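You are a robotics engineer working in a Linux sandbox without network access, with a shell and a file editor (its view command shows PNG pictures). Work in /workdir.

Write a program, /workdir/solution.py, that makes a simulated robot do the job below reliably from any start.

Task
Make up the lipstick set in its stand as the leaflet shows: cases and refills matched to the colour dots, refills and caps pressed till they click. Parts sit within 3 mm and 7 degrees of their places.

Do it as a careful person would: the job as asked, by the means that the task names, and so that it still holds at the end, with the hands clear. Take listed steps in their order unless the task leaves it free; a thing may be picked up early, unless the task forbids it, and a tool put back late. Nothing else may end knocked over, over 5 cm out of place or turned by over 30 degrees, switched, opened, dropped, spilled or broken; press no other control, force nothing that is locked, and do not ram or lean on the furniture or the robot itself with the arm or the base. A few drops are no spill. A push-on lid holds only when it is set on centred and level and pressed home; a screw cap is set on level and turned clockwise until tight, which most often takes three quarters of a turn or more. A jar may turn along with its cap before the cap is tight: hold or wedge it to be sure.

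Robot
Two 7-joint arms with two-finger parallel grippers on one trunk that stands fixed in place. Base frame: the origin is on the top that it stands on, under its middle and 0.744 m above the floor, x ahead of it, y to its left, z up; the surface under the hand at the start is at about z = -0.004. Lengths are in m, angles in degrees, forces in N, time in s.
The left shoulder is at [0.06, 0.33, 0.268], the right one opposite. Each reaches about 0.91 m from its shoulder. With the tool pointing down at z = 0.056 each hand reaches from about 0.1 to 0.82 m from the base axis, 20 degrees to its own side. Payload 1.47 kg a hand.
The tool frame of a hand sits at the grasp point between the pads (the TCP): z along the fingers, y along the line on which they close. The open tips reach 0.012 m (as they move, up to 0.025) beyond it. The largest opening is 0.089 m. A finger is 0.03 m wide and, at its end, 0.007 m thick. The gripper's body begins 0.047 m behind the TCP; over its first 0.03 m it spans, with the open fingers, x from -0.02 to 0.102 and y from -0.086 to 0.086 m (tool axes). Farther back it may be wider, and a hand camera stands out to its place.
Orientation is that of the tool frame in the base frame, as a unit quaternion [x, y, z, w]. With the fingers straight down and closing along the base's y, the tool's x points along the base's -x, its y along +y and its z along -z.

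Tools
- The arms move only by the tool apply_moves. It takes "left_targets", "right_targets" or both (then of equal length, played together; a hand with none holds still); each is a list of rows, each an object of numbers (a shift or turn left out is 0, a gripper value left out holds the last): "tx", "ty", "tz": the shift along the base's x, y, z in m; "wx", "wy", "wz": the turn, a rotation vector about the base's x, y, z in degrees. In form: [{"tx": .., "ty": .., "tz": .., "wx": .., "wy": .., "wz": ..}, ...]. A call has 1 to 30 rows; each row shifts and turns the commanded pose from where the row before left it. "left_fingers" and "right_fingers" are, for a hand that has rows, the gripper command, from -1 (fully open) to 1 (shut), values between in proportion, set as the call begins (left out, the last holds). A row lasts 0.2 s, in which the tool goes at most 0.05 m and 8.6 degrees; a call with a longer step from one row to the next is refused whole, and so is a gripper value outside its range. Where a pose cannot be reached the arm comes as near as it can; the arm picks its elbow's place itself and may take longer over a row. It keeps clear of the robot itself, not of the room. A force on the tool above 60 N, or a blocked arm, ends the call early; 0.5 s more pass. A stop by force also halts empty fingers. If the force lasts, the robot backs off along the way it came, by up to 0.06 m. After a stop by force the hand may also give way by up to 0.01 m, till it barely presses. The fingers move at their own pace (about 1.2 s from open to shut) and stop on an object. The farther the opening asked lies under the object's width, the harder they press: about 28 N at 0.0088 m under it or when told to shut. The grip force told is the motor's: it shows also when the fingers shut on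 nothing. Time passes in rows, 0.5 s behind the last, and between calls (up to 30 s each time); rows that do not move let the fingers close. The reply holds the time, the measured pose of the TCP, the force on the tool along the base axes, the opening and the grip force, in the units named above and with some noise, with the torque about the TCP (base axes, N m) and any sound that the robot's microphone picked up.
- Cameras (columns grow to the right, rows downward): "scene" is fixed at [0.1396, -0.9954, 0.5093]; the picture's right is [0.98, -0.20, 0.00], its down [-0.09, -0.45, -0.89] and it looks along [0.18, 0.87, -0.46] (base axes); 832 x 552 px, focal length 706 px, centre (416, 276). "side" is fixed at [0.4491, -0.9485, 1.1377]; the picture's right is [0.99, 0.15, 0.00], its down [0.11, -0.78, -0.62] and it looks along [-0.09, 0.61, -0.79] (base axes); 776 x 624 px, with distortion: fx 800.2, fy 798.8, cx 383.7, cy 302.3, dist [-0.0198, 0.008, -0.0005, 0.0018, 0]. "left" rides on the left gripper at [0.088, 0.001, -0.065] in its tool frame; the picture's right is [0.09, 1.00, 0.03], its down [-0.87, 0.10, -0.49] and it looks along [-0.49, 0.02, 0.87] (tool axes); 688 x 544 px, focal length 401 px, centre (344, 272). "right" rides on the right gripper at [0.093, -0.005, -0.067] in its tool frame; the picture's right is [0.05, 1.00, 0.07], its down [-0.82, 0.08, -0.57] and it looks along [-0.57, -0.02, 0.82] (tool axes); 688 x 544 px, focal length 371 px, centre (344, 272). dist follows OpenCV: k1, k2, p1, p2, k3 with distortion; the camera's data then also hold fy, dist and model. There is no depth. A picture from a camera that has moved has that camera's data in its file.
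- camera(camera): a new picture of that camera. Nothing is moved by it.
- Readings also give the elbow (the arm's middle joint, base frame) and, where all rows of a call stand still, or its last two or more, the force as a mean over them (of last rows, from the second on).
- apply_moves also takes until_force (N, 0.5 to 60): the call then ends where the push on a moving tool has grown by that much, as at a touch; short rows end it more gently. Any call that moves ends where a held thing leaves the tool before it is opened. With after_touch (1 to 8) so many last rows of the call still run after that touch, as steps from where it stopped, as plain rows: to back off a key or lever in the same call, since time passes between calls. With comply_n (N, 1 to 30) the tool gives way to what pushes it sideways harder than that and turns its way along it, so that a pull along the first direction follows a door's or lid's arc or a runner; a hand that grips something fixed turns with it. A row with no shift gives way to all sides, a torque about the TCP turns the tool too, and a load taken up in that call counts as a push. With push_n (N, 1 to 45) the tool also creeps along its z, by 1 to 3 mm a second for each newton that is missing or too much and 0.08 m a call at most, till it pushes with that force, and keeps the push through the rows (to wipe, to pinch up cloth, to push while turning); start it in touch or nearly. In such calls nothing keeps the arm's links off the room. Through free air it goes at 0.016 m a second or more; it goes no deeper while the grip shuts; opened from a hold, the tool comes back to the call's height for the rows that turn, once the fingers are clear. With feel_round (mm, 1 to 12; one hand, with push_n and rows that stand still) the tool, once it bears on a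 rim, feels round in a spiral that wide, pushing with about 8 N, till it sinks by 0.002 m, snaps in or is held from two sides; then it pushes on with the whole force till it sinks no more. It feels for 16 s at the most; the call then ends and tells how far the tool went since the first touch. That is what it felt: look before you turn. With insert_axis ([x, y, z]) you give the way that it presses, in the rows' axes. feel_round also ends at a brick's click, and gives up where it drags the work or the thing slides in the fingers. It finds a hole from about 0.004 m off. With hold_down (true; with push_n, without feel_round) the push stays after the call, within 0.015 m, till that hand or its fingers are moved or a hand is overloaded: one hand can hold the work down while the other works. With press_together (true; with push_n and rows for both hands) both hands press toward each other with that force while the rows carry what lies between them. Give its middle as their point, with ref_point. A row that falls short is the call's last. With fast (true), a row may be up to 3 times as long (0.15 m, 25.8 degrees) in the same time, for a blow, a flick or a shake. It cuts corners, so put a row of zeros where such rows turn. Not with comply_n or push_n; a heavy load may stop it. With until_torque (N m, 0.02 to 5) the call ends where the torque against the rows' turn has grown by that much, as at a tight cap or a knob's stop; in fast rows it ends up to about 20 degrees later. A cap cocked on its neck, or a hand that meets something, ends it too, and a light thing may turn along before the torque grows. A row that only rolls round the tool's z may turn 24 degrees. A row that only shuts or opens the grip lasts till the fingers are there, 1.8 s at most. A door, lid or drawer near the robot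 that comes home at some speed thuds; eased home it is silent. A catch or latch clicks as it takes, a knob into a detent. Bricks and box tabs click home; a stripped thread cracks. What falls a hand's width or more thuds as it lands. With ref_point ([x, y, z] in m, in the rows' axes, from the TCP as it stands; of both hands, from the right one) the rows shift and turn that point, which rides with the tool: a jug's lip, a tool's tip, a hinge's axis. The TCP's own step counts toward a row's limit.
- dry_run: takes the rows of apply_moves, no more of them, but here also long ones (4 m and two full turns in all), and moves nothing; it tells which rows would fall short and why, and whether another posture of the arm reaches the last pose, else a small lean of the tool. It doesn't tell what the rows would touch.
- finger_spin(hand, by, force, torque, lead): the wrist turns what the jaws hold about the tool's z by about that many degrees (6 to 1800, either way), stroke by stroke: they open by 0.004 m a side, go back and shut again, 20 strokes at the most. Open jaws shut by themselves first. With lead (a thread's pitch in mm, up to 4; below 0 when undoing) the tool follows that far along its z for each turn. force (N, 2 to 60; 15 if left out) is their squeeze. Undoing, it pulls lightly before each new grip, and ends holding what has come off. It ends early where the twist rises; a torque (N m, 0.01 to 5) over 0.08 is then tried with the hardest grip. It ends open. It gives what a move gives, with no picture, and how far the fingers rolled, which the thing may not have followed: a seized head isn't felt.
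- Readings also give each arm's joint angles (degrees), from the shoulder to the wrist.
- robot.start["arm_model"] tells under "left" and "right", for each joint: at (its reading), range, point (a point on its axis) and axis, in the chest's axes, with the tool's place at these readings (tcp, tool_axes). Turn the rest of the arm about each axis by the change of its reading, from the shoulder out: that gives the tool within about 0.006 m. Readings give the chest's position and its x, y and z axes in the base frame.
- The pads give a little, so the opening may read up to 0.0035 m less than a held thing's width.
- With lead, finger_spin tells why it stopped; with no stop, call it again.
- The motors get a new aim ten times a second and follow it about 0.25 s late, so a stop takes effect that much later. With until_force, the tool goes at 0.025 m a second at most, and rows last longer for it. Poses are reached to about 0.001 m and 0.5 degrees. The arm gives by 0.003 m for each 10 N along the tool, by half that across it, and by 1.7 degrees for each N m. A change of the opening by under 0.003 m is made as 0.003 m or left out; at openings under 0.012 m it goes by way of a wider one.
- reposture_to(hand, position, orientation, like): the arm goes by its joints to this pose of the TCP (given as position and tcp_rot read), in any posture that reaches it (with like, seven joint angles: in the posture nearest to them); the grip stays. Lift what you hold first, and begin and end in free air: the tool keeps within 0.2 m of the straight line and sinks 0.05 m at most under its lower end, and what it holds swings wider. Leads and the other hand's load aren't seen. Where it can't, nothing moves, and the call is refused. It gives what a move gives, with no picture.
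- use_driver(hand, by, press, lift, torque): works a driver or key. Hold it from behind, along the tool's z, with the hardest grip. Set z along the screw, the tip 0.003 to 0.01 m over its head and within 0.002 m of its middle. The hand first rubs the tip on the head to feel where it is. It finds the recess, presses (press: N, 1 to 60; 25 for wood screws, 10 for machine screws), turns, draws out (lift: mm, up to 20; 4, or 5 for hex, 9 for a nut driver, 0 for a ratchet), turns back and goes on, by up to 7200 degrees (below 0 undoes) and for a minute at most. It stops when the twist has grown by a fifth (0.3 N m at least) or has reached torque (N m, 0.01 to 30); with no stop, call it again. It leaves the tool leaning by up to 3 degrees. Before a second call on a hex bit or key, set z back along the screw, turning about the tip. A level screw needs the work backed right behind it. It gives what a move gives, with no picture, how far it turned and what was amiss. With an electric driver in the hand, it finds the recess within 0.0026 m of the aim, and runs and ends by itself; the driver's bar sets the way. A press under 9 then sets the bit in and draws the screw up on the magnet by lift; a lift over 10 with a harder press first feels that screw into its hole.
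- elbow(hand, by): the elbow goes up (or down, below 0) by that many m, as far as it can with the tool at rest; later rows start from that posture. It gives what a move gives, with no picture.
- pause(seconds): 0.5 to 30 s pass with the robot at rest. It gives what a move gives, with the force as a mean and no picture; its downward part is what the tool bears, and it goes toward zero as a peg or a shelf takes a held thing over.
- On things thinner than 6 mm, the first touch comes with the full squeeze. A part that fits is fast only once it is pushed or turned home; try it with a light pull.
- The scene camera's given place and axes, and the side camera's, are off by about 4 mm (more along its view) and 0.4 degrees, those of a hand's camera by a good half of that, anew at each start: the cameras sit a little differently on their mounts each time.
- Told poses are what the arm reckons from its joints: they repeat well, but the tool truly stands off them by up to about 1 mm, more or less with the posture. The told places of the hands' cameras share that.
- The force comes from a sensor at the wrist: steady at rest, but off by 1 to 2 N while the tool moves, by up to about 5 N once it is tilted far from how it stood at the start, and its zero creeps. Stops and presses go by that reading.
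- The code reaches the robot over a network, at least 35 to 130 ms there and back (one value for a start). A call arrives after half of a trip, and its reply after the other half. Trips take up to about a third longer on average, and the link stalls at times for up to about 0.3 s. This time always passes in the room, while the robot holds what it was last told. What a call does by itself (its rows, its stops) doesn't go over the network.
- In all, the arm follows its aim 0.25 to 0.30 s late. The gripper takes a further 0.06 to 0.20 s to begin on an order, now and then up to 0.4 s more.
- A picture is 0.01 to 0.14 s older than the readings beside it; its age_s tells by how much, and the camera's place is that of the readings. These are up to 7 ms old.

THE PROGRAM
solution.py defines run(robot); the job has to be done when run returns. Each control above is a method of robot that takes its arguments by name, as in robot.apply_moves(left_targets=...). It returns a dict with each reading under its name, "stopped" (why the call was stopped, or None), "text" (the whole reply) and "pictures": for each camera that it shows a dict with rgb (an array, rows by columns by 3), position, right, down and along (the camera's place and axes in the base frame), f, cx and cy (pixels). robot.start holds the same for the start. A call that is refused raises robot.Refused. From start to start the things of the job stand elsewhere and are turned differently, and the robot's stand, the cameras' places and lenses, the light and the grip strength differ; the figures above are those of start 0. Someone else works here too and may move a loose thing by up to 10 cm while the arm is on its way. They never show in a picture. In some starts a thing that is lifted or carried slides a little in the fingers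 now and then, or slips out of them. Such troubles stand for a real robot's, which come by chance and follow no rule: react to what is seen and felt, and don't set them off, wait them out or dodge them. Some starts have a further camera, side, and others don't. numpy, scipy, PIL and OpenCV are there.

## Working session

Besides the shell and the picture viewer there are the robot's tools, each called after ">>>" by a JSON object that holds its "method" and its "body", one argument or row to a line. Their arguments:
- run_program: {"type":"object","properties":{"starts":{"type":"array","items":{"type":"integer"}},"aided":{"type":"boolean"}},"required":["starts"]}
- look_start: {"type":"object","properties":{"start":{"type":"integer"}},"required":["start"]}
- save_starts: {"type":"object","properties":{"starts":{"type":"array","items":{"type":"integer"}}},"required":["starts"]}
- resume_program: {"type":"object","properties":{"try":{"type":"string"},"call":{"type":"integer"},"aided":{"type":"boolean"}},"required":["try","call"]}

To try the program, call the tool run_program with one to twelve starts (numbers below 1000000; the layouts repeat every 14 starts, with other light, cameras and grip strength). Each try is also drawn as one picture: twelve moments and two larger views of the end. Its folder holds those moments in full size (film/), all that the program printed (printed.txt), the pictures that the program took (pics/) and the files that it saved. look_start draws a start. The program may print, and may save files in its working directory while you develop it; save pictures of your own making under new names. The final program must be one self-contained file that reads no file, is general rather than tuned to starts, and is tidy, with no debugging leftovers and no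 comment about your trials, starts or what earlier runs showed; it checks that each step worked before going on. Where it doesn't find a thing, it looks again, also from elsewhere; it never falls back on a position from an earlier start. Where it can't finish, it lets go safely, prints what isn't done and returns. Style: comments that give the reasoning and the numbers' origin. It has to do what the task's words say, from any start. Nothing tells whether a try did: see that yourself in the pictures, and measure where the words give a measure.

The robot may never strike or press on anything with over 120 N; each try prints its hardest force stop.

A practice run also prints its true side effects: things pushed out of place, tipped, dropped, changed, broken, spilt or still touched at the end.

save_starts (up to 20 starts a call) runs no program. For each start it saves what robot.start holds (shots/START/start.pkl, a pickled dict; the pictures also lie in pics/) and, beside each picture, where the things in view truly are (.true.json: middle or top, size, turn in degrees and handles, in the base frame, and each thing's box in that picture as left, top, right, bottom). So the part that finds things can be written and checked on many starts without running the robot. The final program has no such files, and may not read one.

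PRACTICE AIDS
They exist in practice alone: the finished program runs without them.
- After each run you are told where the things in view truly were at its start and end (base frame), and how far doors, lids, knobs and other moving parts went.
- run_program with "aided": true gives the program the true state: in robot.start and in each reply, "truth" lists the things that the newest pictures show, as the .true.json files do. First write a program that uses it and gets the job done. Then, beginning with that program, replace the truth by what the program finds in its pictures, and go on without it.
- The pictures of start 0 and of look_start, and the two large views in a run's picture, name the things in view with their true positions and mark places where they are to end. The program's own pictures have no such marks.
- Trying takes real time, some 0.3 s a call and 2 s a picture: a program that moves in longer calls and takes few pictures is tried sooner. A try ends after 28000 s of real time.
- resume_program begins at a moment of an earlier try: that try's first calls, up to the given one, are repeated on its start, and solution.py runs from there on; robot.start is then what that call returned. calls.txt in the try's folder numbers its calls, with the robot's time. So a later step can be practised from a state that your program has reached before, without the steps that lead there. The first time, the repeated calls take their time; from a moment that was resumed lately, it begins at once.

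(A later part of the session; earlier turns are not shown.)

```bash
cd /workdir && cat src/g_eyes.py src/h_grasps.py
```

```text
# --------------------------------------------------------------------------- looking

class Eyes:
    """Takes pictures with the hand cameras and keeps the room up to date with them."""

    def __init__(self, robot, arms, room):
        self.robot, self.arms, self.room = robot, arms, room

    def masked(self, picture):
        picture.hide_spheres(np.vstack([MAST_SPHERES, FLANGES]))
        for arm in self.arms:
            tool = hand_spheres(arm.opening)
            picture.hide_spheres(np.vstack([link_spheres(arm.hand, arm.q), placed(tool[tool[:, 3] > .005], arm.p, arm.R)]))
            for side in (1, -1):
                picture.hide(arm.p + pad_corners(arm.opening) * [1, side, 1] @ arm.R.T)
        return picture

    def picture(self, arm):
        shot = self.robot.camera(camera=arm.hand)['pictures'][arm.hand]
        return self.masked(Picture(shot, arm.R @ arm.camera_error, arm.camera_white))

    def find_room(self):
        pictures = [self.masked(Picture(self.robot.start['pictures'][name])) for name in ('scene',) + HANDS]
        self.room.easel = find_easel(pictures)
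        for picture in pictures:
            picture.hide(self.room.easel.corners(.02))
        self.room.table = find_table(pictures, self.room.easel)

    def views(self, arm, point, distance, slants, bearings=range(0, 360, 45), other_stays=False):
        """Ways to aim a camera at a point, with nothing of the robot or the leaflet between."""
        options = []
        for slant, bearing, roll in grid(slants, bearings, range(0, 360, 45)) * DEG:
            if slant or not bearing:
                toward = -np.cos(slant) * Z + np.sin(slant) * heading(bearing)
                R = frame(toward, heading(roll + bearing + .01)) @ arm.camera_axes
                R = frame(R[:, 2], R[:, 1])
                p = point - distance * toward - R @ arm.camera_place
                options.append((1 + R[2, 2] + .7 * slant + .1 * RANDOM.random(), [(p, R)]))
        space = Space(self.room, arm.hand, arm.opening, arm.other.spheres() if other_stays else NO_SPHERES, arm.load)
        for way in space.ways(arm.q, options):
            (p, R), = way.poses
            camera = p + R @ arm.camera_place
            sight = beads(point + .03 * unit(camera - point), camera, .012)
            robot = np.vstack([space.robot, link_spheres(arm.hand, way.postures[0], LINK_GUARD)])
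            if (gaps_to(sight, robot).min() > -LINK_GUARD and gaps_to(sight, MAST_SPHERES).min() > 0
                    and self.room.easel.distance(sight[:, :3]).min() > 0):
                yield way

    def picture_from(self, arm, ways, **options):
        try:
            arm.enter(ways, **options)
        except Slipped:
            raise
        except Setback:
            return None
        return self.picture(arm)

    def look_at(self, point, distance, slants=(0, 25), arms=None):
        """A picture of a point from about that distance, by whichever camera gets there best, if any."""
        choices = [(arm, list(itertools.islice(self.views(arm, point, distance, slants), 60))) for arm in arms or self.arms]
        arm, ways = min(choices, key=lambda choice: choice[1][0].cost if choice[1] else np.inf)
        return self.picture_from(arm, ways, keep_free=beads(point, point + distance * Z, distance / 3))

    def survey(self, around, count=16):
        """Pictures of ever more of the table, working outward from a point."""
        room, step = self.room, .02
        xs, ys = np.arange(-.04, .8, step), np.arange(-.9, .9, step)
        cells = grid(xs, ys, [room.level + .01]).reshape(len(xs), len(ys), 3)
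        reach = np.min([length((cells - SHOULDER * m)[..., :2]) for m in MIRROR.values()], 0)
        unseen = ((room.table.inset(cells) > .03) & (room.easel.inset(cells) < 0) & (reach > .06) & (reach < .7)
                  & (length(cells) > .06)) / (1 + (length(cells - around) / .4) ** 2)
        fresh = np.ones(unseen.shape)
        for _ in range(count):
            gain = ndimage.gaussian_filter(unseen, .1 / step, mode='constant') * fresh * (unseen > 0)
            aim = cells[np.unravel_index(np.argmax(gain), gain.shape)]
            fresh[length(cells - aim) < .06] *= .1
            # From 0.34 m a pixel is about 1 mm, and the fingers stay over the brush.
            picture = self.look_at(aim, .34)
            if picture:
                steep = unit(picture.origin - cells)[..., 2] > np.cos(42 * DEG)
                seen = ndimage.binary_erosion(picture.shows(picture.project(cells)), border_value=1)
                unseen[seen & steep] *= .12
                yield picture

    def find_blocks(self, around):
        """Search for the stand and the holder, whichever is not known, and give the pictures taken."""
        room, pictures = self.room, []
        for picture in self.survey(around):
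            pictures.append(picture)
            if not room.stand:
                room.stand = STAND_FACE.find(picture, room.level, room.scale, room.seated)
                if room.stand and room.colours is None:
                    pictures += self.measure_stand(picture)
            if room.stand and not room.holder:
                finds = (HOLDER_FACE.find(picture, room.level, room.scale) for picture in pictures[::-1])
                room.holder = next((find for find in finds if find and room.stand.inset(find.foot) < 0), None)
            if room.stand and (room.holder or len(pictures) > 14):
                for block in filter(None, (room.stand, room.holder)):
                    block.foot[2] = room.level
                return pictures
        raise Setback('the stand is nowhere to be seen')

    def measure_stand(self, first):
        """Close looks from both hands tell the stand's size from its distance, and the colours."""
        room = self.room
        views = [[self.look_at(room.stand.to_world([x, 0, STAND_SIZE[2]]), .2, arms=[arm]) for x in (-.06, .06)]
                 for arm in self.arms]
        pictures = [picture for pair in views for picture in pair if picture]
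        room.stand = STAND_FACE.fit(pictures + [first], room.stand, doubt=.008, free_scale=True)
        room.stand = STAND_FACE.fit(pictures or [first], room.stand, free_scale=len(pictures) > 1)
        room.scale, room.table.foot[2] = room.stand.scale, room.stand.foot[2]
        for arm in self.arms:
            own = [picture for picture in pictures + [first] if picture.white is arm.camera_white]
            if own:
                arm.camera_white[:] = stand_white(own, room.stand)
        room.colours = dot_colours(pictures + [first], room.stand)
        return pictures

    def check_blocks(self, picture):
        """Follow small shifts of the stand and the holder; forget one that is gone from its place."""
        room = self.room
        for name, face, seated in (('stand', STAND_FACE, room.seated), ('holder', HOLDER_FACE, ())):
            block = getattr(room, name)
            if not block or unit(picture.origin - block.foot)[2] < .6:
                continue
            there, in_view = face.agreement(picture, block, seated)
            if in_view > .3 and there < .6:
                block = face.fit([picture], block)
                found = face.agreement(picture, block, seated)[0] > .65 and abs(block.foot[2] - room.level) < .012
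                block.foot[2] = room.level
                if not found:
                    setattr(room, name, None)
                    self.find_blocks(block.foot)
                    raise Setback(f'the {name} has been moved')
                if in_view > .6:
                    setattr(room, name, block)

    def stand_in(self, picture):
        """The stand just as this picture has it, or None if too little of it shows."""
        room = self.room
        picture = picture.without(room.parts() + [arm.carried for arm in self.arms if arm.load])
        stand = STAND_FACE.fit([picture], room.stand, doubt=.002)
        there, in_view = STAND_FACE.agreement(picture, stand)
        return stand if there > .6 and in_view > .2 and abs(stand.foot[2] - room.level) < .005 else None

    def locate_stand(self, picture):
        self.check_blocks(picture)
        stand = self.stand_in(picture)
        if not stand:
            self.scan(self.look_at(self.room.stand.foot, .3))
            raise Setback('the stand could not be made out from over its socket')
        self.room.stand = replace(stand, foot=np.r_[stand.foot[:2], self.room.level])
        return stand

    def take_aim(self, arm, socket):
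        """Measure a held part against the stand below it, and give the stand as this hand sees it.

        The hand's own camera cannot tell how far off the part is, so the other looks across.
        Both see the stand, which takes the errors of the cameras' places out.
        """
        bearings = np.arctan2(arm.R[1, 1], arm.R[0, 1]) / DEG + np.array([0, 25, -25, 50, -50])
        across = self.picture_from(arm.other, self.views(arm.other, arm.carried.foot - .02 * Z, .25, (45, 60),
                                                         np.r_[bearings, bearings + 180], other_stays=True), other_stays=True)
        pictures = [self.picture(arm)]
        stand = self.locate_stand(pictures[0])
        if across and (same := self.stand_in(across)):
            across.origin += stand.over_socket(socket) - same.over_socket(socket)
            pictures.append(across)
        arm.load = fit_held(pictures, arm.load, arm.p, arm.R)
        return stand

    def case_at_home(self, arm, socket):
        """Whether a case's gold neck shows where it should; on a lifted case, that place has the body's colour."""
        picture = self.picture(arm)
        case = (self.stand_in(picture) or self.room.stand).home(CASE, socket)
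        body, neck = (complex(*side_tints(picture, case, low, low + .0035).sum(0)) for low in (.0195, .030))
        # The colour nearest to gold is orange, some 30 degrees of hue from it.
        return np.angle(neck * body.conjugate()) > 12 * DEG

    def scan(self, picture):
        """Bring the room up to date with a picture, and give the loose parts that it shows well."""
        if not picture:
            return []
        self.check_blocks(picture)
        return Surfaces(picture, self.room).update()

    def confirm(self, part, slants=(25, 40)):
        """Look at a part, from a second side if need be, and forget it if it isn't there."""
        for arms in (None, self.arms[:1], self.arms[1:]):
            if part not in self.room.loose or part in self.scan(self.look_at(part.middle, .26, slants, arms)):
                return
        self.room.loose = [other for other in self.room.loose if other is not part]

    def gather(self, kind, count, around):
        """Look till just so many loose parts of a kind are known, and their colours; give them."""
        def known():
            return [part for part in self.room.loose if part.kind is kind]

        pictures, checked = self.survey(around), []
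        while True:
            # Seen from less than 36 degrees off its axis, a case looks too much like the table.
            doubtful = [part for part in known() if part not in checked and (
                len(known()) > count or kind in (CASE, REFILL) and all(slant < 36 * DEG for slant, _ in part.tints))]
            if doubtful and len(known()) >= count:
                checked.append(doubtful[0])
                self.confirm(doubtful[0], (42, 52))
            elif len(known()) < count and (picture := next(pictures, None)):
                self.scan(picture)
            else:
                return known()


# --------------------------------------------------------------------------- tool poses

LIFT = .065     # a straight lift this long clears everything on the table but the brush


def upright(part):
    return abs(part.axis[2]) > .7


def by_head(load):
    """Whether a part's foot points out of the fingers, so that it can be put in from above."""
    return load.axis[2] < -.8


def grasps(part, lean, height, across=None, skew=0.):
    """Options to take a loose part at this height over its foot.

    The tool leans in the plane of its pads. 'across' is where on the fingertips' edge the
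    part is taken, from the middle toward the lower corner. A lying part may be taken
    askew: the shutting fingers swing it into line.
    """
    tips = part.at(height)
    if upright(part):
        yaws = np.arange(0, 360, 15) * DEG
        # So near the lower corner that this dips by 2.5 mm only and will clear the stand.
        usual = PAD_HALF_WIDTH - .0025 / max(np.sin(abs(lean)), .0025 / PAD_HALF_WIDTH)
    else:
        yaws = np.arctan2(part.axis[1], part.axis[0]) + skew + np.array([0, np.pi])
        # The tips reach well past the axis, but stay 3 mm over the table.
        tips = tips - Z * min(part.width / 2 - .003, .006)
        usual = PAD_HALF_WIDTH * (lean != 0)
    across = (usual if across is None else across) * (-1 if lean < 0 else 1)
    options = []
    for R in turn(2, yaws) @ TOOL_DOWN @ turn(1, lean):
        p = tips + R @ [across, 0, -tip_reach(part.width)]
        back = Z if part.kind is BRUSH else -R[:, 2]
        options.append(((abs(lean) + 2 * abs(skew)) / (25 * DEG), [(p + LIFT * back, R), (p, R)]))
    return options


def ready_grasps(part):
    """Grasps from which a part can go straight in, or straight to the other hand."""
    if part.axis[2] > .7:
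        return [option for lean in np.array([0, 15, -15, 30, -30]) * DEG
                for option in grasps(part, lean, part.kind.hold * part.scale)]
    return grasps(part, 0, .013 * upright(part))


def makeshift_grasps(part):
    """Grasps good enough to get a part out of a tight place."""
    leans = np.array([0, 10, 20, 30, 45, 60, -10, -20, -30]) * DEG
    if upright(part):
        return [option for lean in leans for across in (None, -.008)
                for option in grasps(part, lean, part.kind.hold * part.scale, across)]
    return [(cost + abs(share - .5), poses) for lean in leans for skew in np.array([0, 15, -15, 30, -30]) * DEG
            for share in ((.2, .5, .8) if lean else (0, .5, 1))
            for cost, poses in grasps(part, lean, share * part.firm, skew=skew)]


def pose_for(load, foot, axis, across):
    """The tool pose that brings a held part there, with the fingers closing along 'across'."""
    R = frame(axis, across) @ frame(load.axis, Y).T
    return foot - R @ load.foot, R


def from_above(pose, height=LIFT):
    return [(pose[0] + height * Z, pose[1]), pose]


def held_by_head(part, hold=None):
    """A part in the tool frame, lined up with the fingers, whose tips end at this height over its foot."""
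    return replace(part, foot=Z * (tip_reach(part.width) + (hold or part.kind.hold * part.scale)), axis=-Z)


def insertions(stand, load, socket):
    """Options to put a held part in; best with the camera over the dots, where nothing hides them."""
    home = stand.home(load.kind, socket)
    return [(.25 * (1 + np.sin(yaw)) + .5 * (abs(np.sin(yaw)) < .45),
             from_above(pose_for(load, home.foot, Z, -heading(stand.yaw + yaw + 90 * DEG)), max(LIFT, load.height - .005)))
            for yaw in np.arange(0, 360, 15) * DEG]


def with_detour(options, shift):
    """The same options, after a dip to a point that is so far from their end."""
    return [(cost, [(over, R), (over + shift * [1, 1, 0], R), (p + shift, R), (over + shift * [1, 1, 0], R), (over, R), (p, R)])
            for cost, ((over, R), (p, _)) in options]


def offerings(load, hand):
    """Options to hold a part out between the arms, its head toward the other hand."""
    options = []
    for x, y, z, bearing, rise in grid((.24, .30, .36), (-.06, .02, .10), (.13, .19, .27), (70, 90, 110), (0, 25, 45, 60)):
        place, axis = MIRROR[OTHER[hand]] * np.array([(x, y, z), turn(2, -bearing * DEG) @ turn(1, -rise * DEG) @ X])
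        for across in (np.cross(Z, axis), np.cross(axis, Z)):
            p, R = pose_for(load, place, axis, across)
            # Best with both tools pointing downward alike, and low, where a part has not far to fall.
            if R[2, 2] < .05:
                options.append((2 * abs(R[2, 2] + axis[2]) + 5 * z + 2 * abs(y - .02), [(p, R)]))
    return options


def receptions(part, giver_R):
    """Options to take a part by its head, with the fingers crossed over those that hold it."""
    poses = [pose_for(held_by_head(part), part.foot, part.axis, side * giver_R[:, 1]) for side in (1, -1)]
    return [(0, [(p + (part.height - part.kind.hold + .02) * part.axis, R), (p, R)]) for p, R in poses]


def at_rest(part, level):
    """The part standing or lying squarely on the table, below where it is."""
    axis = Z * np.sign(part.axis[2]) if upright(part) else unit(part.axis * [1, 1, 0])
    middle = np.r_[part.middle[:2], level + (part.height if upright(part) else part.width) / 2]
    return replace(part, foot=middle - axis * part.height / 2, axis=axis)


def resting_places(room, load, p, R):
    """Options to put a held part down in the open near p, with the tool leaning as in R."""
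    part = at_rest(load.moved(p, R), room.level)
    spots = grid(np.arange(.2, .45, .025), np.arange(-.4, .41, .025), [part.middle[2]])
    things = np.vstack([MAST_SPHERES, FOOT_GUARDS] + [other.spheres() for other in room.loose])
    clear = np.min([block.distance(spots) for block in room.blocks()] + [
        -room.easel.inset(spots) - .03, room.table.inset(spots), gaps_to(with_radii(spots, np.zeros(1)), things)], 0)
    costs = 25 * np.maximum(.08 - clear, 0) + 2 * length(spots - .3 * X) + length(spots - part.middle)
    return [(costs[i], from_above((spots[i] - spin @ R @ load.middle, spin @ R)))
            for i in np.argsort(costs)[:30:2] for spin in turn(2, np.arange(0, 360, 45) * DEG)]
```

```bash
cd /workdir && cat src/i_job.py
```

```text
# --------------------------------------------------------------------------- the job

WORK_AREA = np.array([.28, 0, 0])   # searches begin between the arms
HARDEST_PRESS = 50.                 # N; push fits are said to need up to about 42
CATCH = .0013                       # a part rests so far over its seat till its catch gives
PATIENCE = 14                       # setbacks with one kind of part before the job is given up


class Job:
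    def __init__(self, robot):
        self.room, readings = Room(), dict(robot.start)
        self.arms = [Arm(robot, hand, readings, self.room) for hand in HANDS]
        self.arms[0].other, self.arms[1].other = self.arms[::-1]
        self.eyes = Eyes(robot, self.arms, self.room)
        self.troubles = Counter()       # setbacks by part, and misfits by cap and socket
        self.search_from = WORK_AREA
        self.part = self.socket = None  # what is being put in now, and where
        self.strikes = 0                # setbacks since it was picked up
        self.picked_with = None         # the tool's orientation then
        self.owed = None                # a step that has to come before any other

    def open_sockets(self, kind):
        """Where a part of this kind can go next."""
        if kind is BRUSH:
            return [4] * ((BRUSH, 4) not in self.room.seated)
        return [socket for socket in range(4)
                if sum(place[1] == socket for place in self.room.seated) == KINDS.index(kind)]

    def choose(self, kind):
        """The next part and its socket. There is one part of each colour, which settles close calls."""
        sockets = self.open_sockets(kind)
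        parts = self.eyes.gather(kind, len(sockets), self.search_from)
        if not parts:
            raise Setback(f'no {kind.name} is to be seen')
        pairs = list(zip(parts, sockets))
        if kind in (CASE, REFILL):
            tints, colours = np.array([part.tint for part in parts]), self.room.colours[sockets]
            unlike = cdist(tints, colours) ** 2 + cdist(unit(tints), unit(colours)) ** 2
            pairs = [(parts[i], sockets[j]) for i, j in zip(*linear_sum_assignment(unlike))]
        return min(pairs, key=lambda pair: (self.troubles[pair[0]], length(pair[0].middle - self.room.stand.foot)))

    # ---- taking

    def reach(self, part):
        """Bring an open hand over a loose part; give the arm, its way down and the grasps that it is from."""
        trouble = Setback(f'the {part.kind.name} cannot be reached')
        for grasps_of, play in itertools.product((ready_grasps, makeshift_grasps), (.016, .008)):
            plans = []
            for arm in self.arms:
                ways = Space(self.room, arm.hand, part.width + play, without=[part.foot]).ways(arm.q, grasps_of(part))
                plans += [(way.cost, arm, itertools.chain([way], ways)) for way in itertools.islice(ways, 1)]
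            # After a setback chance has a say, so that the same thing isn't tried over and over.
            for _, arm, ways in sorted(plans, key=lambda plan: plan[0] + self.troubles[part] * RANDOM.random()):
                arm.set_opening(part.width + play)
                try:
                    return arm, arm.enter(ways), grasps_of
                except Setback as setback:
                    trouble = setback
        raise trouble

    def take(self, part):
        """Pick a loose part up, after a last look from just over it, and give the arm that has it."""
        planned = replace(part)
        arm, way, _ = self.reach(part)
        if part not in self.eyes.scan(self.eyes.picture(arm)):
            self.eyes.confirm(part)
            if part not in self.room.loose:
                raise Setback(f'the {part.kind.name} is gone from its place')
            arm.enter([way])
        swing = np.cross(planned.axis, part.axis)
        if length(part.middle - planned.middle) > .008 or planned.axis @ part.axis < np.cos(12 * DEG):
            raise Setback(f'the {part.kind.name} is not where it was seen before')
        spin = Rotation.from_rotvec(swing).as_matrix()
        (over, R), (p, _) = [(part.middle + spin @ (at - planned.middle), spin @ facing) for at, facing in way.poses]
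        arm.move(over, R)
        with arm.reaching(unit(over - p)):
            if not arm.approach(p, R):
                if length(arm.p - p) > .003:
                    raise Setback(f'the fingers met something on the way to the {part.kind.name}')
                arm.shift(.001 * Z)     # that was the table
            arm.grip(part)
            self.room.loose.remove(part)
            self.picked_with, self.strikes = arm.R, 0
        return arm

    def put_down(self, arm):
        """Set the part down in the open, from where any grasp can be had."""
        room, opening = self.room, arm.load.width + .012
        R = pose_for(arm.load, WORK_AREA, Z, Y)[1] if by_head(arm.load) else self.picked_with
        way = arm.enter(Space(room, arm.hand, opening).ways(arm.q, resting_places(room, arm.load, arm.p, R)))
        with arm.reaching():
            arm.approach(*way.poses[-1])
            room.loose.append(at_rest(arm.carried, room.level))
            arm.release(opening)

    def hand_over(self, giver):
        """Pass a part to the other hand, which takes it by the head. Tells whether there was room for that."""
        taker, opening = giver.other, giver.load.width + .016

        def receiving(q=None):
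            p, R = (giver.p, giver.R) if q is None else tool_pose(giver.hand, q)
            hand = giver.spheres(q)[:-len(giver.load.spheres())]
            return Space(self.room, taker.hand, opening, hand).ways(taker.q, receptions(giver.load.moved(p, R), R))

        fingers = placed(hand_spheres(opening), *receptions(giver.load, np.eye(3))[0][1][-1])
        if gaps_to(fingers[fingers[:, 3] < .008], hand_spheres(giver.opening)).min() < .003:
            return False
        taker.set_opening(opening)
        ways = Space(self.room, giver.hand, giver.opening, load=giver.load).ways(giver.q, offerings(giver.load, giver.hand))
        giver.enter(way for way in itertools.islice(ways, 0, 240, 3) if next(receiving(way.postures[0]), None))
        way = taker.enter(receiving(), other_stays=True)
        giver.load = fit_held([self.eyes.picture(arm) for arm in self.arms], giver.load, giver.p, giver.R)
        part = giver.carried
        _, (back, (p, R)) = max(receptions(part, giver.R), key=lambda option: option[1][0][1][:, 1] @ way.poses[0][1][:, 1])
        if gaps_to(placed(hand_spheres(opening), p, R), placed(hand_spheres(giver.opening), giver.p, giver.R)).min() < 0:
            return False
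        taker.move(*back)
        with taker.reaching(part.axis):
            if not taker.approach(p, R):
                raise Setback('the hands touched as one was to pass a part to the other')
            taker.grip(part)
            giver.release(opening)
        return True

    # ---- putting in

    def insert(self, arm, socket):
        """Lower the held part into its place and let go.

        The caps look alike, but not every case has a catch for every cap. One that finds
        none sinks right down to the case's shoulder; it is kept, to be tried on the next.
        """
        room, kind, opening = self.room, arm.load.kind, arm.load.width + .010
        space = Space(room, arm.hand, opening, without=[room.stand.over_socket(socket)])
        options = insertions(room.stand, arm.load, socket)
        way = arm.enter(space.ways(arm.q, with_detour(options, room.stand.cap_to_top) if kind is CAP else options))
        (over, planned), home = way.poses[0], self.eyes.take_aim(arm, socket).home(kind, socket)
        arm.other.give_way(arm.spheres(way.postures, guard=0), gap=.005)
        p, R = pose_for(arm.load, home.foot, Z, planned[:, 1])
        if length((p - over)[:2]) > .012 or length(rotation_between(planned, R)) > 8 * DEG:
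            raise Setback(f'the {kind.name} has shifted against the stand')
        over, depth, arm.clicked = np.r_[p[:2], over[2]], (kind.mouth - kind.seat) * room.scale, False
        if kind is CAP:
            p = self.feel_height(arm, over, p, R)
        arm.move(over, R)
        with arm.reaching():
            if not (arm.approach(p + (depth + .005) * Z, R) and self.sink(arm, p[2], depth)):
                raise Setback(f'the {kind.name} does not go into its place')
            # Each time that a case is tried again, it takes less to give it a chance.
            caught = arm.clicked or arm.p[2] - p[2] > CATCH * (.5 - .3 * self.troubles[self.part, socket])
            if kind is CAP and not caught and self.draw_off(arm, socket):
                self.troubles[self.part, socket] += 1
                return
            arm.release(opening)
            room.seated.append((kind, socket))
            if kind in (REFILL, CAP) and not arm.clicked:
                self.owed = partial(self.press_home, arm, kind, socket)

    def feel_height(self, arm, over, p, R):
        """Correct the height of a cap's seat, which no camera tells finely enough, by touching the stand with it."""
        top = p + self.room.stand.cap_to_top
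        arm.move(np.r_[top[:2], over[2]], R)
        with arm.reaching():
            if arm.approach(top + .008 * Z, R):
                arm.touch_down(top[2] - .011)
            error = arm.p[2] - top[2]
        if abs(error) > .006:
            raise Setback('the cap does not touch the stand where it should')
        return p + error * Z

    def sink(self, arm, home, depth):
        """Go down till the part bears; if that is on the rim, feel round for the hole. Tells whether it is in."""
        arm.touch_down(home - .009)
        if arm.p[2] > home + .6 * depth:
            arm.play([{}] * 3, feel_round=4, push_n=9, insert_axis=[0, 0, -1])
            arm.touch_down(home - .009)
        # Beside its case, a refill would go 6 mm too deep.
        return home - .0035 < arm.p[2] < home + .6 * depth

    def draw_off(self, arm, socket):
        """Pull lightly at the held part and tell whether it comes off its case; if not, both are set back.

        A case is so light that mere friction lifts it. So the part is swayed on its way up,
        and a picture must show the case at home before it can have left its 15 mm deep socket.
        """
        (p, R), share = (arm.p, arm.R), np.linspace(0, 1, 29)
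        for sway in (.0018, .0026):
            arm.move(p + .004 * Z, R, step=.003, until_force=TOUCH)
            path = np.outer(np.minimum(1.4 * share, 1), .0095 * Z) + sway * np.sin(7 * np.pi * share)[:, None] * heading(np.pi * share)
            arm.play([arm.rows(step)[0] for step in np.diff(path, axis=0)])
            if self.eyes.case_at_home(arm, socket):
                return True
        arm.move(np.r_[p[:2], arm.p[2]], R)
        arm.touch_down(p[2] - .004)
        return False

    def press(self, arm, most_slide):
        """Push down ever harder till it clicks or the part slides in the fingers.

        A pushing arm bends outward, which would drag the stand; each step allows for that.
        """
        (p, R), yielding = (arm.p, arm.R), give(arm.hand, arm.q)
        sent = np.zeros(6)
        for _ in range(25):
            step = -yielding * np.clip(HARDEST_PRESS + 1 - arm.force[2], 1, 4)
            step += .5 * np.r_[(p - arm.p) * [1, 1, 0], rotation_between(arm.R, R)]
            sent += step
            arm.shift(step[:3], step[3:], step=.002)
            if arm.clicked or arm.force[2] > HARDEST_PRESS or p[2] - arm.p[2] > most_slide:
                break
        back = np.r_[(arm.p[2] - p[2]) * Z, 0, 0, 0] - sent
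        arm.shift(back[:3], back[3:], step=.005)

    def hover(self, arm, part, socket, opening, hold=None):
        """Bring an empty hand over a part in its place; give that part as the hand sees it, and the tool's turn."""
        arm.set_opening(opening)
        space = Space(self.room, arm.hand, opening, without=[part.foot])
        (_, R), _ = arm.enter(space.ways(arm.q, insertions(self.room.stand, held_by_head(part, hold), socket))).poses
        return self.eyes.locate_stand(self.eyes.picture(arm)).home(part.kind, socket), R

    def press_home(self, arm, kind, socket):
        """Press a part that has settled in its place till it clicks.

        A cap is pressed on its top with the shut fingertips. A refill is gripped by its
        barrel, to spare the lipstick; if the pads slide, they are set on its collar.
        """
        part = self.room.stand.home(kind, socket)
        opening, holds = (0, [part.height]) if kind is CAP else (part.width + .010, [None, part.firm + .002])
        part, R = self.hover(arm, part, socket, opening, holds[0])
        with arm.reaching():
            for hold in holds:
                p, _ = pose_for(held_by_head(part, hold), part.foot + CATCH * Z, Z, R[:, 1])
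                if kind is CAP:
                    if arm.approach(p + .006 * Z, R):
                        arm.touch_down(p[2] - .007)
                    there = abs(arm.p[2] - p[2]) < .004
                elif there := arm.approach(p, R):
                    arm.set_opening(0)
                    there = abs(arm.opening - part.width) < .003
                if there:
                    self.press(arm, .004)
                arm.set_opening(opening)
                if arm.clicked or not there:
                    break
        self.owed = None
        if not arm.clicked:
            self.room.seated.remove((kind, socket))
            self.troubles[self.part, socket] += 1
            self.owed = partial(self.retrieve, arm, kind, socket)
            raise Setback(f'the {kind.name} did not click' if there else f'the {kind.name} is not felt in its place')

    def retrieve(self, arm, kind, socket):
        """Feel for a part that may be in its place without being home, and take it out to begin anew."""
        part = self.room.stand.home(kind, socket)
        opening = part.width + .012
        part, R = self.hover(arm, part, socket, opening)
        self.owed, self.search_from = None, part.foot
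        with arm.reaching():
            if not arm.approach(pose_for(held_by_head(part), part.foot + CATCH * Z, Z, R[:, 1])[0], R):
                raise Setback(f'something lies by the place of the {kind.name}')
            arm.grip(part)
            if kind in (REFILL, CAP) and not self.draw_off(arm, socket):
                print(f'The {kind.name} holds against a light pull, though no click was heard.')
                arm.release(opening)
                self.room.seated.append((kind, socket))

    # ---- the whole

    def deliver(self, arm, socket):
        """Bring a held part one stage nearer to its place."""
        if self.strikes >= 3:
            self.put_down(arm)
        elif by_head(arm.load):
            self.insert(arm, socket)
        elif not self.hand_over(arm):
            self.put_down(arm)

    def step(self, kind):
        arm = next((arm for arm in self.arms if arm.load), None)
        if self.owed:
            self.owed()
        elif not arm:
            self.part, self.socket = self.choose(kind)
            self.search_from = self.part.middle
            self.take(self.part)
        else:
            if kind is CAP:
                self.socket = min(self.open_sockets(CAP), key=lambda socket: self.troubles[self.part, socket])
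            self.deliver(arm, self.socket)

    def note_slip(self, arm, lost):
        """A part that slips right over its place may have dropped in; else it is looked for below."""
        self.search_from = lost.middle * [1, 1, 0]
        if self.room.stand and length((lost.foot - self.room.stand.over_socket(self.socket))[:2]) < .012:
            self.owed = partial(self.retrieve, arm, lost.kind, self.socket)

    def persist(self, step, is_done):
        """Repeat a step till something is done. Each try begins from what is known by then."""
        setbacks = 0
        while not is_done():
            try:
                if not self.room.stand:
                    for picture in self.eyes.find_blocks(WORK_AREA):
                        Surfaces(picture, self.room).update()
                step()
            except Setback as setback:
                print(f'Setback: {setback.args[0]}.')
                setbacks, self.strikes = setbacks + 1, self.strikes + 1
                self.troubles[self.part] += 1
                if isinstance(setback, Slipped):
                    self.note_slip(*setback.args[1:])
                if setbacks > PATIENCE:
                    raise

    def take_stock(self):
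        """Find every part before any is moved: the hands have to keep clear of them all."""
        unsought = list(KINDS)

        def seek():
            self.eyes.gather(unsought[0], 1 if unsought[0] is BRUSH else 4, WORK_AREA)
            unsought.pop(0)

        self.eyes.find_room()
        self.persist(seek, lambda: not unsought)

    def work(self):
        for kind in KINDS:
            self.persist(partial(self.step, kind), lambda: not self.open_sockets(kind) and not self.owed)

    def leave(self):
        """Set down whatever is still held, and take the hands well clear of the stand."""
        for arm in self.arms * 2:       # the second round is for what failed in the first
            try:
                if arm.load:
                    self.put_down(arm)
                if self.room.stand:
                    arm.give_way(beads(self.room.stand.over_socket(0), self.room.stand.over_socket(4), .12))
            except Setback as setback:
                print(f'Setback: {setback.args[0]}.')

    def report(self):
        places = [(kind, socket) for kind in KINDS for socket in ([4] if kind is BRUSH else range(4))]
        undone = [f'{kind.name} in place {socket + 1}' for kind, socket in places
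                  if (kind, socket) not in self.room.seated or self.owed and self.owed.args[1:] == (kind, socket)]
        print(f'Not done: {", ".join(undone)}.' if undone else 'The set is complete.')


def run(robot):
    job = Job(robot)
    try:
        job.take_stock()
        job.work()
    except Setback:
        print('Too many setbacks; the job is given up.')
    job.leave()
    job.report()
```

```bash
cd /workdir && cat build.py dev_log.py dev_run.py lg.py res.py ov sl st ed.py
```

```text
import glob,sys
s=''.join(open(f).read() for f in sorted(glob.glob('src/*.py')))
open('lib.py','w').write(s)
if len(sys.argv)>1:
    for f in sys.argv[1:]:
        if f!='final': s+='\n'+open(f).read()
    open('solution.py','w').write(s.rstrip()+'\n')
import pickle,time as _time,traceback
np.set_printoptions(precision=4,suppress=True,linewidth=200)
class Spy:
    """Records every call; pictures are stored as PNG."""
    def __init__(s,robot):
        s.r=robot; s.start=robot.start; s.Refused=robot.Refused; s.f=open('log.pkl','wb'); s.tag=''; s.truth={}; s.n=0; s.txt=open('log.txt','w')
        s.keep('start',{},robot.start)
    last_truth=[]
    def note(s,name,data): pickle.dump((s.n,name,data,{},s.tag),s.f); s.f.flush()
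    def keep(s,name,kw,r):
        d=dict(r)
        d['pictures']={k:dict(v,rgb=cv2.imencode('.png',np.asarray(v['rgb']))[1]) for k,v in (r.get('pictures') or {}).items()}
        pickle.dump((s.n,name,kw,d,s.tag),s.f); s.f.flush()
        if r.get('pictures'):
            s.last_truth=r.get('truth') or []
            for t in r.get('truth') or []: s.truth[(t['name'],tuple(t['centre']))]=t
    def __getattr__(s,name):
        def f(**kw):
            s.n+=1
            try: r=getattr(s.r,name)(**kw)
            except s.Refused as e:
                print(s.n,'REFUSED',name,kw.get('hand'),np.round(kw.get('like',[])),str(e)[:200],file=s.txt); s.n-=1; raise
            s.keep(name,kw,r)
            extra=[('stop' if 'as much as was asked' in l else l[:260]) for l in r['text'].split('\n') if not l.startswith(('left_','right_','chest','clock','left joints','right joints','stops so','hardest','truth'))]
            if name=='reposture_to':
                e=np.array(r[kw['hand']+'_joint angles'])-kw['like']
                if abs(e).max()>20 or r['stopped']: print(s.n,'rp',kw['hand'],np.round(kw['like']),e.round(),r['stopped'])
            if name=='dry_run' and 'fall short' in r['text']: print(s.n,'dry',list(kw),r['text'][:250])
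            if 'clock' in r:
                h=kw.get('hand') or ('left' if 'left_targets' in kw else 'right')
                rows=kw.get(h+'_targets',[]); d=np.array([sum(x.get(k,0) for x in rows) for k in('tx','ty','tz')])*1000
                print(s.n,name[:5],h[0],round(r['clock'],1),d.round(1),' '.join(f'{k.split(chr(95))[-1][:3]}={v:.2g}' for k,v in kw.items() if k not in('hand','position','like','orientation','insert_axis') and 'targets' not in k),'->',(np.array(r[h+'_position'])*1000).round(1),'F',r[h+'_contact_force'],'w',r[h+'_grip_width'],extra or '',file=s.txt)
            else: print(s.n,name,kw.get('camera',''),s.tag,file=s.txt)
            s.txt.flush()
            return r
        return f
def _trace(cls,name,fmt):
    f=getattr(cls,name)
    def g(self,*a,**k):
        old=SPY.tag; SPY.tag=name; n0=SPY.n; t=_time.process_time(); r='EXC'
        try:
            r=f(self,*a,**k); return r
        finally:
            SPY.tag=old
            try: m=fmt(self,r,*a)
            except Exception as e: m='?'
            if m is not None and SPY.n>n0: print(f'[{n0+1}-{SPY.n}] {name} {m} {_time.process_time()-t:.0f}s',file=SPY.txt)
    g.__name__=name; setattr(cls,name,g)
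def _truth_err(P):
    T=[t for t in SPY.last_truth if P.kind.name in t['name'] and 'holder' not in t['name']]
    if T:
        t=min(T,key=lambda t:length(P.middle-t['centre'])); return P.middle-t['centre'],t['tilt']-np.degrees(np.arccos(abs(P.axis[2])))
    return np.full(3,np.nan),np.nan
_fit_held=fit_held
def fit_held(pictures,load,p,R):
    out=_fit_held(pictures,load,p,R); e,t=_truth_err(out.moved(p,R))
    print('  held',load.kind.name,len(pictures),'change',((out.foot-load.foot)*1000).round(1),np.degrees(np.cross(load.axis,out.axis)[1]).round(1),'err(tool)',(e@R*1000).round(1),round(t,1),file=SPY.txt)
    SPY.note('origins',[q.origin for q in pictures]); SPY.note('held',(load.kind.name,load.scale,load.foot,load.axis,out.foot,out.axis,p,R,len(pictures))); return out
RESUME=None
_run=run
PATIENCE=6
def run(robot):
    global SPY
    SPY=robot=Spy(robot); t0=_time.process_time()
    if not hasattr(Job,'_t'):
        Job._t=1
        _trace(Job,'take',lambda s,r,P:f'{P.kind.name} {P.middle} {getattr(r,"hand",r)}')
        _trace(Job,'sink',lambda s,r,a,h,d:f'{r} dz {(a.p[2]-h)*1000:.1f}')
        for n in('hand_over','put_down','insert','press_home','draw_off','retrieve'):
            if hasattr(Job,n): _trace(Job,n,lambda s,r,a,*x:f'{getattr(a,"hand",a)} {r}')
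        _trace(Eyes,'gather',lambda s,r,k,*x:f'{k.name} {[p.middle[:2].round(3).tolist()+p.tint.round(2).tolist() for p in r]}')
        _trace(Eyes,'find_blocks',lambda s,r,*x:f'{s.room.stand.foot} {s.room.stand.yaw/DEG:.1f} {s.room.scale:.3f} {s.room.colours.round(2).tolist()}')
        for n in('step',):
            def wrap(f,n=n):
                def g(self,*a):
                    SPY.note('state',dump_state(self)); print('STATE',SPY.n,n,file=SPY.txt); return f(self,*a)
                return g
            setattr(Job,n,wrap(getattr(Job,n)))
    try:
        if RESUME:
            SPY.n=RESUME[0]; job=_Un(io.BytesIO(RESUME[1])).load(); job.arms[0].readings.update(robot.start)
            globals().get('resumed',Job.work)(job)
            job.leave(); job.report()
        else: _run(robot)
    except Exception: traceback.print_exc(file=__import__('sys').stdout)
    print('end','cpu',round(_time.process_time()-t0),'calls',robot.n)
import io
class _Pk(pickle.Pickler):
    def persistent_id(s,o):
        if o is SPY: return 'SPY'
        if isinstance(o,Kind): return o.name.upper()
        if isinstance(o,type) and o.__module__==Job.__module__ and globals().get(o.__name__) is o: return o.__name__
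class _Un(pickle.Unpickler):
    def persistent_load(s,n): return globals().get(n)
def dump_state(job):
    r=job.room; B=lambda b:b and (b.foot,b.yaw,b.size)
    job.arms[0].readings.pop('pictures',None); job.arms[0].readings.pop('truth',None); f=io.BytesIO(); _Pk(f).dump(job)
    return dict(job=f.getvalue(),blocks=[B(b) for b in(r.table,r.easel,r.stand,r.holder)],scale=r.scale,colours=r.colours,loose=[(p.kind.name,p.foot,p.axis,p.tints) for p in r.loose],
                seated=[(k.name,i) for k,i in r.seated],cams=[(a.camera_place,a.camera_axes,a.camera_error,a.camera_white) for a in job.arms])

_print=print
def print(*a,**k):
    if 'file' not in k and 'SPY' in globals(): a=(SPY.n,)+a; _print(*a,file=SPY.txt)
    _print(*a,**k)
from ut import *
import lib as L, sys, os
np.set_printoptions(precision=4,suppress=True,linewidth=200)
def load(d):
    if not os.path.exists(d): d=sorted(glob.glob('runs/'+d))[-1]
    f=open(d+'/log.pkl','rb'); st={}; out=[]
    while True:
        try: n,name,kw,r,tag=pickle.load(f)
        except EOFError: break
        st=dict(st,**r); out.append(dict(n=n,name=name,kw=kw,r=r,tag=tag,st=st))
    return out
def shot(e,h=None):
    p=e['r']['pictures']; p=p[h] if h else list(p.values())[0]
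    return dict(p,rgb=cv2.imdecode(p['rgb'],1))
def arms_of(log,e,room=None):
    if 'arms' not in log[0]:
        rd=dict(log[0]['st'],pictures={h:shot(log[0],h) for h in L.HANDS}); log[0]['arms']=[L.Arm(None,h,rd,room) for h in L.HANDS]
    A=[L.copy.copy(a) for a in log[0]['arms']]; A[0].other,A[1].other=A[1],A[0]
    for a in A: a.readings=e['st']; a.room=room
    return A
def alltruth(log):
    T=[]
    for e in log:
        for t in e['r'].get('truth') or []:
            if all(t['name']!=o['name'] or np.linalg.norm(np.subtract(t['centre'],o['centre']))>.005 for o in T): T.append(t)
    return T
import io
class _Un(pickle.Unpickler):
    def persistent_load(s,n): return getattr(L,n,None)
def job_at(log,e):
    """the job as it was at the last STATE before this entry, with this entry's readings"""
    s=[x for x in log if x['name']=='state' and x['n']<e['n']][-1]
    job=_Un(io.BytesIO(s['kw']['job'])).load(); job.arms[0].readings.update(e['st']); return job
def pic_at(job,e):
    a=job.arms[L.HANDS.index(e['kw']['camera'])]
    return job.eyes.masked(L.Picture(shot(e),a.R@a.camera_error,a.camera_white)),a
import sys,os
from lg import *
log=load(sys.argv[1]); n=int(sys.argv[2])
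e=[e for e in log if e['name']=='state' and e['n']==n][0]
open('dev_res.py','w').write('RESUME=%r\n'%((n,e['kw']['job']),))
os.system('python build.py dev_log.py dev_run.py dev_res.py '+' '.join(sys.argv[3:]))
#!/bin/bash
# overview of a run
grep -E "^\[|heard|Setback|rou=|left the tool" runs/$1/log.txt | grep -v -E "\] (insert|press_home) .* None|hand_over .* True" | sed -E 's/apply (.) [0-9.]* \[[^]]*\]/\1/; s/-> \[[^]]*\] //; s/the (left|right) tool went since the first touch//; s/ +/ /g' | cut -c1-${2:-110}
#!/bin/bash
# sl run from to
awk -v a=$2 -v b=$3 '$1+0>0{n=$1+0} n>=a&&n<=b' runs/$1/log.txt | sed -E 's/(apply|repos) (.) [0-9.]* /\1 \2 /; s/apply //; s/\[0 0 0\] //; s/  +/ /g' | grep -v -E "dry_run|^STATE" | cut -c1-${4:-170}
#!/bin/bash
# one-line stats per run
for r in "$@"; do echo -n "$r: "; grep -E "\] (sink|take|draw_off|put_down|retrieve)|heard|Setback" runs/$r/log.txt | python -c "
import sys,re
o=[]
for l in sys.stdin:
    w=l.split()
    if 'Setback' in l: o.append('!'+w[0])
    elif 'heard' in l: o.append(re.search(r'heard: (\w+)',l)[1][:2]+str(round(float(re.search(r'F \[.*?, .*?, (.*?)\]',l)[1]))))
    else:
        a,b=map(int,w[0][1:-1].split('-'))
        if w[1]=='take': o.append('|'+w[2][:3])
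        elif w[1]=='sink': o.append(w[4]+('*' if b>a+1 else '')+('' if w[2]=='True' else 'X'))
        else: o.append(w[1][:4]+(str(b-a+1) if w[1]=='draw_off' and b-a>2 else ''))
print(' '.join(o))
"; done
def sub(f,*pairs):
    import glob
    f=(glob.glob('src/'+f+'*') or [f])[0]; s=open(f).read()
    for a,b in zip(pairs[::2],pairs[1::2]):
        if isinstance(a,tuple):
            assert s.count(a[0])==1,(f,a[0],s.count(a[0]))
            i=s.index(a[0]); j=s.index(a[1],i+1) if a[1] else len(s); s=s[:i]+b+s[j:]
        else:
            assert s.count(a)==1,(f,a,s.count(a)); s=s.replace(a,b)
    open(f,'w').write(s)
```

```bash
cd /workdir && ls runs | tail -20; ./st 036_start6; ./sl 036_start6 300 375 190
```

```text
027_start5
028_start5
029_start5
030_start5
031_start5
032_start5
033_start5
034_start5
035_start0
035_start1
035_start2
035_start4
036_start10
036_start11
036_start12
036_start13
036_start6
036_start7
036_start8
036_start9
036_start6: |cas 0.3 |cas -0.1 |cas 0.5* |cas -0.1* |ref sn1 1.4 |ref sn1 1.5 |ref 0.8 sn5 |ref sn2 0.8 |cap 0.8* !360 draw retr 0.2 draw sn2 0.4* |cap !425 |cap -7.8X !467 -9.3X !483 -7.9X !499 put_ |cap !509 |cap -9.8X !550 put_
300 l [ -0.2 0.4 -20.7] for=4 -> [145.2 -70.8 28.2] F [0.5, 0.0, 1.1] w 0.0376 
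301 l fin=1 -> [145.2 -70.8 28.1] F [0.6, 0.1, 1.1] w 0.0221 
302 l [ 0. 0. 65.7] -> [145.1 -70.8 93.5] F [1.0, 0.1, 0.6] w 0.0221 
[294-302] take cap [ 0.1559 -0.0512 0.0099] left 1s
303 r fin=0.15 -> [ 360.2 -209.3 179.3] F [-0.1, 0.0, 0.1] w 0.0376 
304 repos l -> [251.3 0.6 109.3] F [0.8, 0.2, 0.7] w 0.0221 
305 repos l -> [304. 31.3 143.5] F [0.4, 0.6, 0.7] w 0.0221 
306 repos r -> [ 453.5 -399.6 177.1] F [-0.4, -0.3, 0.0] w 0.0376 
307 repos r -> [ 466.6 -326. 218. ] F [1.2, -0.7, 0.5] w 0.0376 
308 repos r -> [277.2 -41.3 194.1] F [1.3, -0.1, 0.0] w 0.0376 
310 camera left hand_over
311 camera right hand_over
 held cap 2 change [ 1.4 0.2 -0.5] 0.2 err(tool) [ 2.7 0.4 -0.3] -0.5
312 r [ 1.1 1.3 -0.9] -> [278.2 -40.4 193.6] F [1.1, 0.1, 0.2] w 0.0376 
313 r [ 5.6 15.2 -15.9] for=5 -> [283.4 -24.7 177.3] F [1.1, -0.4, 0.1] w 0.0376 
314 r [ 5.3 12.9 -13.6] for=4 -> [289.5 -11.9 164.1] F [1.2, -0.1, 0.3] w 0.0376 
315 r fin=1 -> [289.4 -11.9 164. ] F [1.0, -0.4, 0.2] w 0.0221 
316 l fin=0.15 -> [304.3 31.4 143.2] F [0.7, 0.3, 1.1] w 0.0379 
317 r [-10.5 -28.5 29.8] -> [279.4 -41. 194. ] F [1.3, -0.1, 0.0] w 0.0221 
[303-317] hand_over left True 1s
318 repos l -> [414.1 158.5 151.2] F [0.4, 0.1, 1.3] w 0.0379 
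319 REFUSED reposture_to right [ -6. -13. 38. 147. -44. 1. -10.] it found no way there; nothing moved
319 repos r -> [398.2 -22.6 217.9] F [1.4, -0.5, -0.1] w 0.0221 
320 repos r -> [462.1 -31.6 218.7] F [1.0, 0.0, 0.0] w 0.0221 
321 repos r -> [355.3 -12.7 151.8] F [-0.6, 0.0, 0.3] w 0.0221 
323 repos l -> [410.8 74.4 196.5] F [0.8, -0.2, 0.8] w 0.0379 
324 camera left insert
325 camera right insert
 held cap 2 change [-0.7 0.2 0.9] 0.4 err(tool) [-1.7 0.7 3.5] 0.7
326 r [-41.2 -2.1 -0. ] -> [313.6 -15.6 151.2] F [-0.7, 0.2, 0.0] w 0.0221 
327 r [ 0.6 0.2 -48.9] for=5 -> [315.2 -15. 102.1] F [-0.7, 0.0, 0.3] w 0.0221 
328 r [ -0.7 -0.3 -19.8] for=4 -> [314.6 -15.3 83.5] F [-0.6, 0.0, 0.3] w 0.0221 
329 r [ 0. 0. -20.2] for=4 -> [315.2 -14.9 71.5] F [-0.4, -0.2, 0.8] w 0.0221 ['stop']
330 r [ 0. 0. 79.7] -> [314.3 -14.5 151.6] F [-0.5, 0.0, 0.3] w 0.0221 
331 r [40.8 2.3 0.2] -> [356.2 -13.1 151.3] F [-0.6, -0.1, 0.2] w 0.0221 
332 r [ -0.6 0.6 -29.9] for=5 -> [354.7 -12.1 121.6] F [-0.6, 0.0, 0.3] w 0.0221 
333 r [ 0.4 -0.1 -20.2] for=4 -> [355.3 -12.1 100.9] F [-0.4, -0.1, 0.3] w 0.0221 
334 r [ 0. 0. -25.2] for=4 -> [355.7 -12.1 96. ] F [-0.6, -0.1, 0.4] w 0.0221 ['stop']
335 r rou=4 n=9 -> [353. -12. 85.5] F [-0.7, -0.3, 1.7] w 0.0221 ['the right tool went since the first touch: [-0.0034, 0.0001, -0.0072]', 'stopped in row 3 (right hand): it sank and bears a
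336 r [ 0. 0. -9.8] for=4 -> [353. -11.8 85.5] F [-0.8, -0.3, 1.4] w 0.0221 ['stop']
[334-336] sink True dz 0.8 0s
337 r fin=0.28 -> [353. -11.8 85.5] F [-0.5, 0.0, 0.4] w 0.0319 
338 r [ 0. 0. 65.8] -> [352.3 -11.8 151.4] F [-0.6, -0.4, 0.1] w 0.0319 
[318-338] insert right None 1s
339 r fin=1 -> [352.3 -11.8 151.3] F [-0.6, -0.1, 0.1] w 0.0 
340 repos r -> [355.4 -13.5 173.2] F [-0.4, -0.2, 0.1] w 0.0 
342 camera right press_home
343 r [ -1.9 0.7 -37.4] for=5 -> [353.7 -12.2 135.5] F [-0.4, 0.0, 0.4] w 0.0 
344 r [ -1.3 -0.2 -19.7] for=4 -> [352.6 -12.6 116. ] F [-0.5, -0.1, 0.2] w 0.0 
345 r [ 0. 0. -13.2] for=4 -> [353.4 -12. 109.1] F [-0.8, -0.2, 1.1] w 0.0 ['stop']
346 r [-0.8 -0.7 -2.2] -> [352.6 -12.5 108.8] F [-0.4, 0.0, 4.3] w 0.0 
347 r [-0.4 -0.5 -2.2] -> [353.1 -12.7 108.6] F [-0.7, 0.2, 8.4] w 0.0 
348 r [-0.6 -0.4 -2.2] -> [353. -12.2 108.4] F [-0.4, -0.4, 12.4] w 0.0 
349 r [-0.6 -0.6 -2.2] -> [353.5 -11.6 108.5] F [-0.7, -0.7, 16.5] w 0.0 
350 r [-0.8 -0.9 -2.2] -> [353.7 -11.7 108.4] F [-1.1, -0.4, 20.4] w 0.0 
351 r [-0.9 -0.9 -2.2] -> [353.4 -11.6 108.3] F [-0.9, -0.7, 24.1] w 0.0 
352 r [-0.8 -0.9 -2.2] -> [353.6 -11.6 108.2] F [-1.6, -0.9, 30.2] w 0.0 
353 r [-0.9 -0.9 -2.2] -> [353.2 -11.9 108.1] F [-0.9, -0.6, 33.2] w 0.0 
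354 r [-0.7 -0.8 -2.2] -> [353.6 -11.7 108.1] F [-1.6, -0.8, 37.9] w 0.0 
355 r [-0.9 -0.9 -2.2] -> [353.3 -11.9 108. ] F [-0.9, -0.7, 41.2] w 0.0 
356 r [-0.7 -0.8 -2.2] -> [353.5 -11.9 108. ] F [-1.4, -0.8, 45.4] w 0.0 
357 r [-0.8 -0.8 -2.2] -> [353.4 -11.9 107.8] F [-1.1, -0.7, 49.3] w 0.0 
358 r [-0.3 -0.4 -0.9] -> [353.4 -11.7 107.8] F [-1.3, -1.1, 51.6] w 0.0 
359 r [ 9.4 9.4 25.9] -> [353.5 -12.1 108.9] F [-0.7, -0.5, 3.9] w 0.0 
360 r [ 0. 0. 64.3] -> [352.9 -12.3 171.6] F [-0.6, -0.1, 0.2] w 0.0 
[339-360] press_home right EXC 0s
360 Setback: the cap did not click.
361 r fin=0.24 -> [353. -12.3 171.5] F [-0.5, -0.1, 0.2] w 0.034 
362 repos l -> [465.7 101.6 211.2] F [0.7, 0.0, 1.0] w 0.0379 
363 repos r -> [352.1 -12.8 151.4] F [-0.8, -0.3, 0.4] w 0.034 
365 camera right retrieve
366 r [ 0. 0.9 -42.5] for=5 -> [351.7 -11.2 108.8] F [-0.6, 0.0, 0.3] w 0.034 
367 r [ 0.5 -0.3 -19.9] for=4 -> [352.8 -11. 89.6] F [-0.5, 0.0, 0.4] w 0.034 
368 r fin=1 -> [352.9 -10.9 89.8] F [-0.4, -0.2, 0.6] w 0.0221 
369 r [0. 0. 4.] for=4 -> [352.8 -11.5 92.9] F [-0.6, -0.2, -0.1] w 0.0221 
370 r [-0. 0. 9.5] -> [353. -11.6 104.1] F [-0.5, -0.1, -0.1] w 0.0221 
371 camera right draw_off
[369-371] draw_off right True 0s
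372 r [ 0. 0. 47.3] -> [353.4 -11.8 150.6] F [-0.2, -0.1, -0.3] w 0.0221 
[361-372] retrieve right None 0s
373 repos r -> [333. -51. 153.8] F [-0.5, -0.3, 0.1] w 0.0221 
375 repos l -> [362.9 50.3 196.2] F [0.7, 0.0, 1.0] w 0.0379 
```

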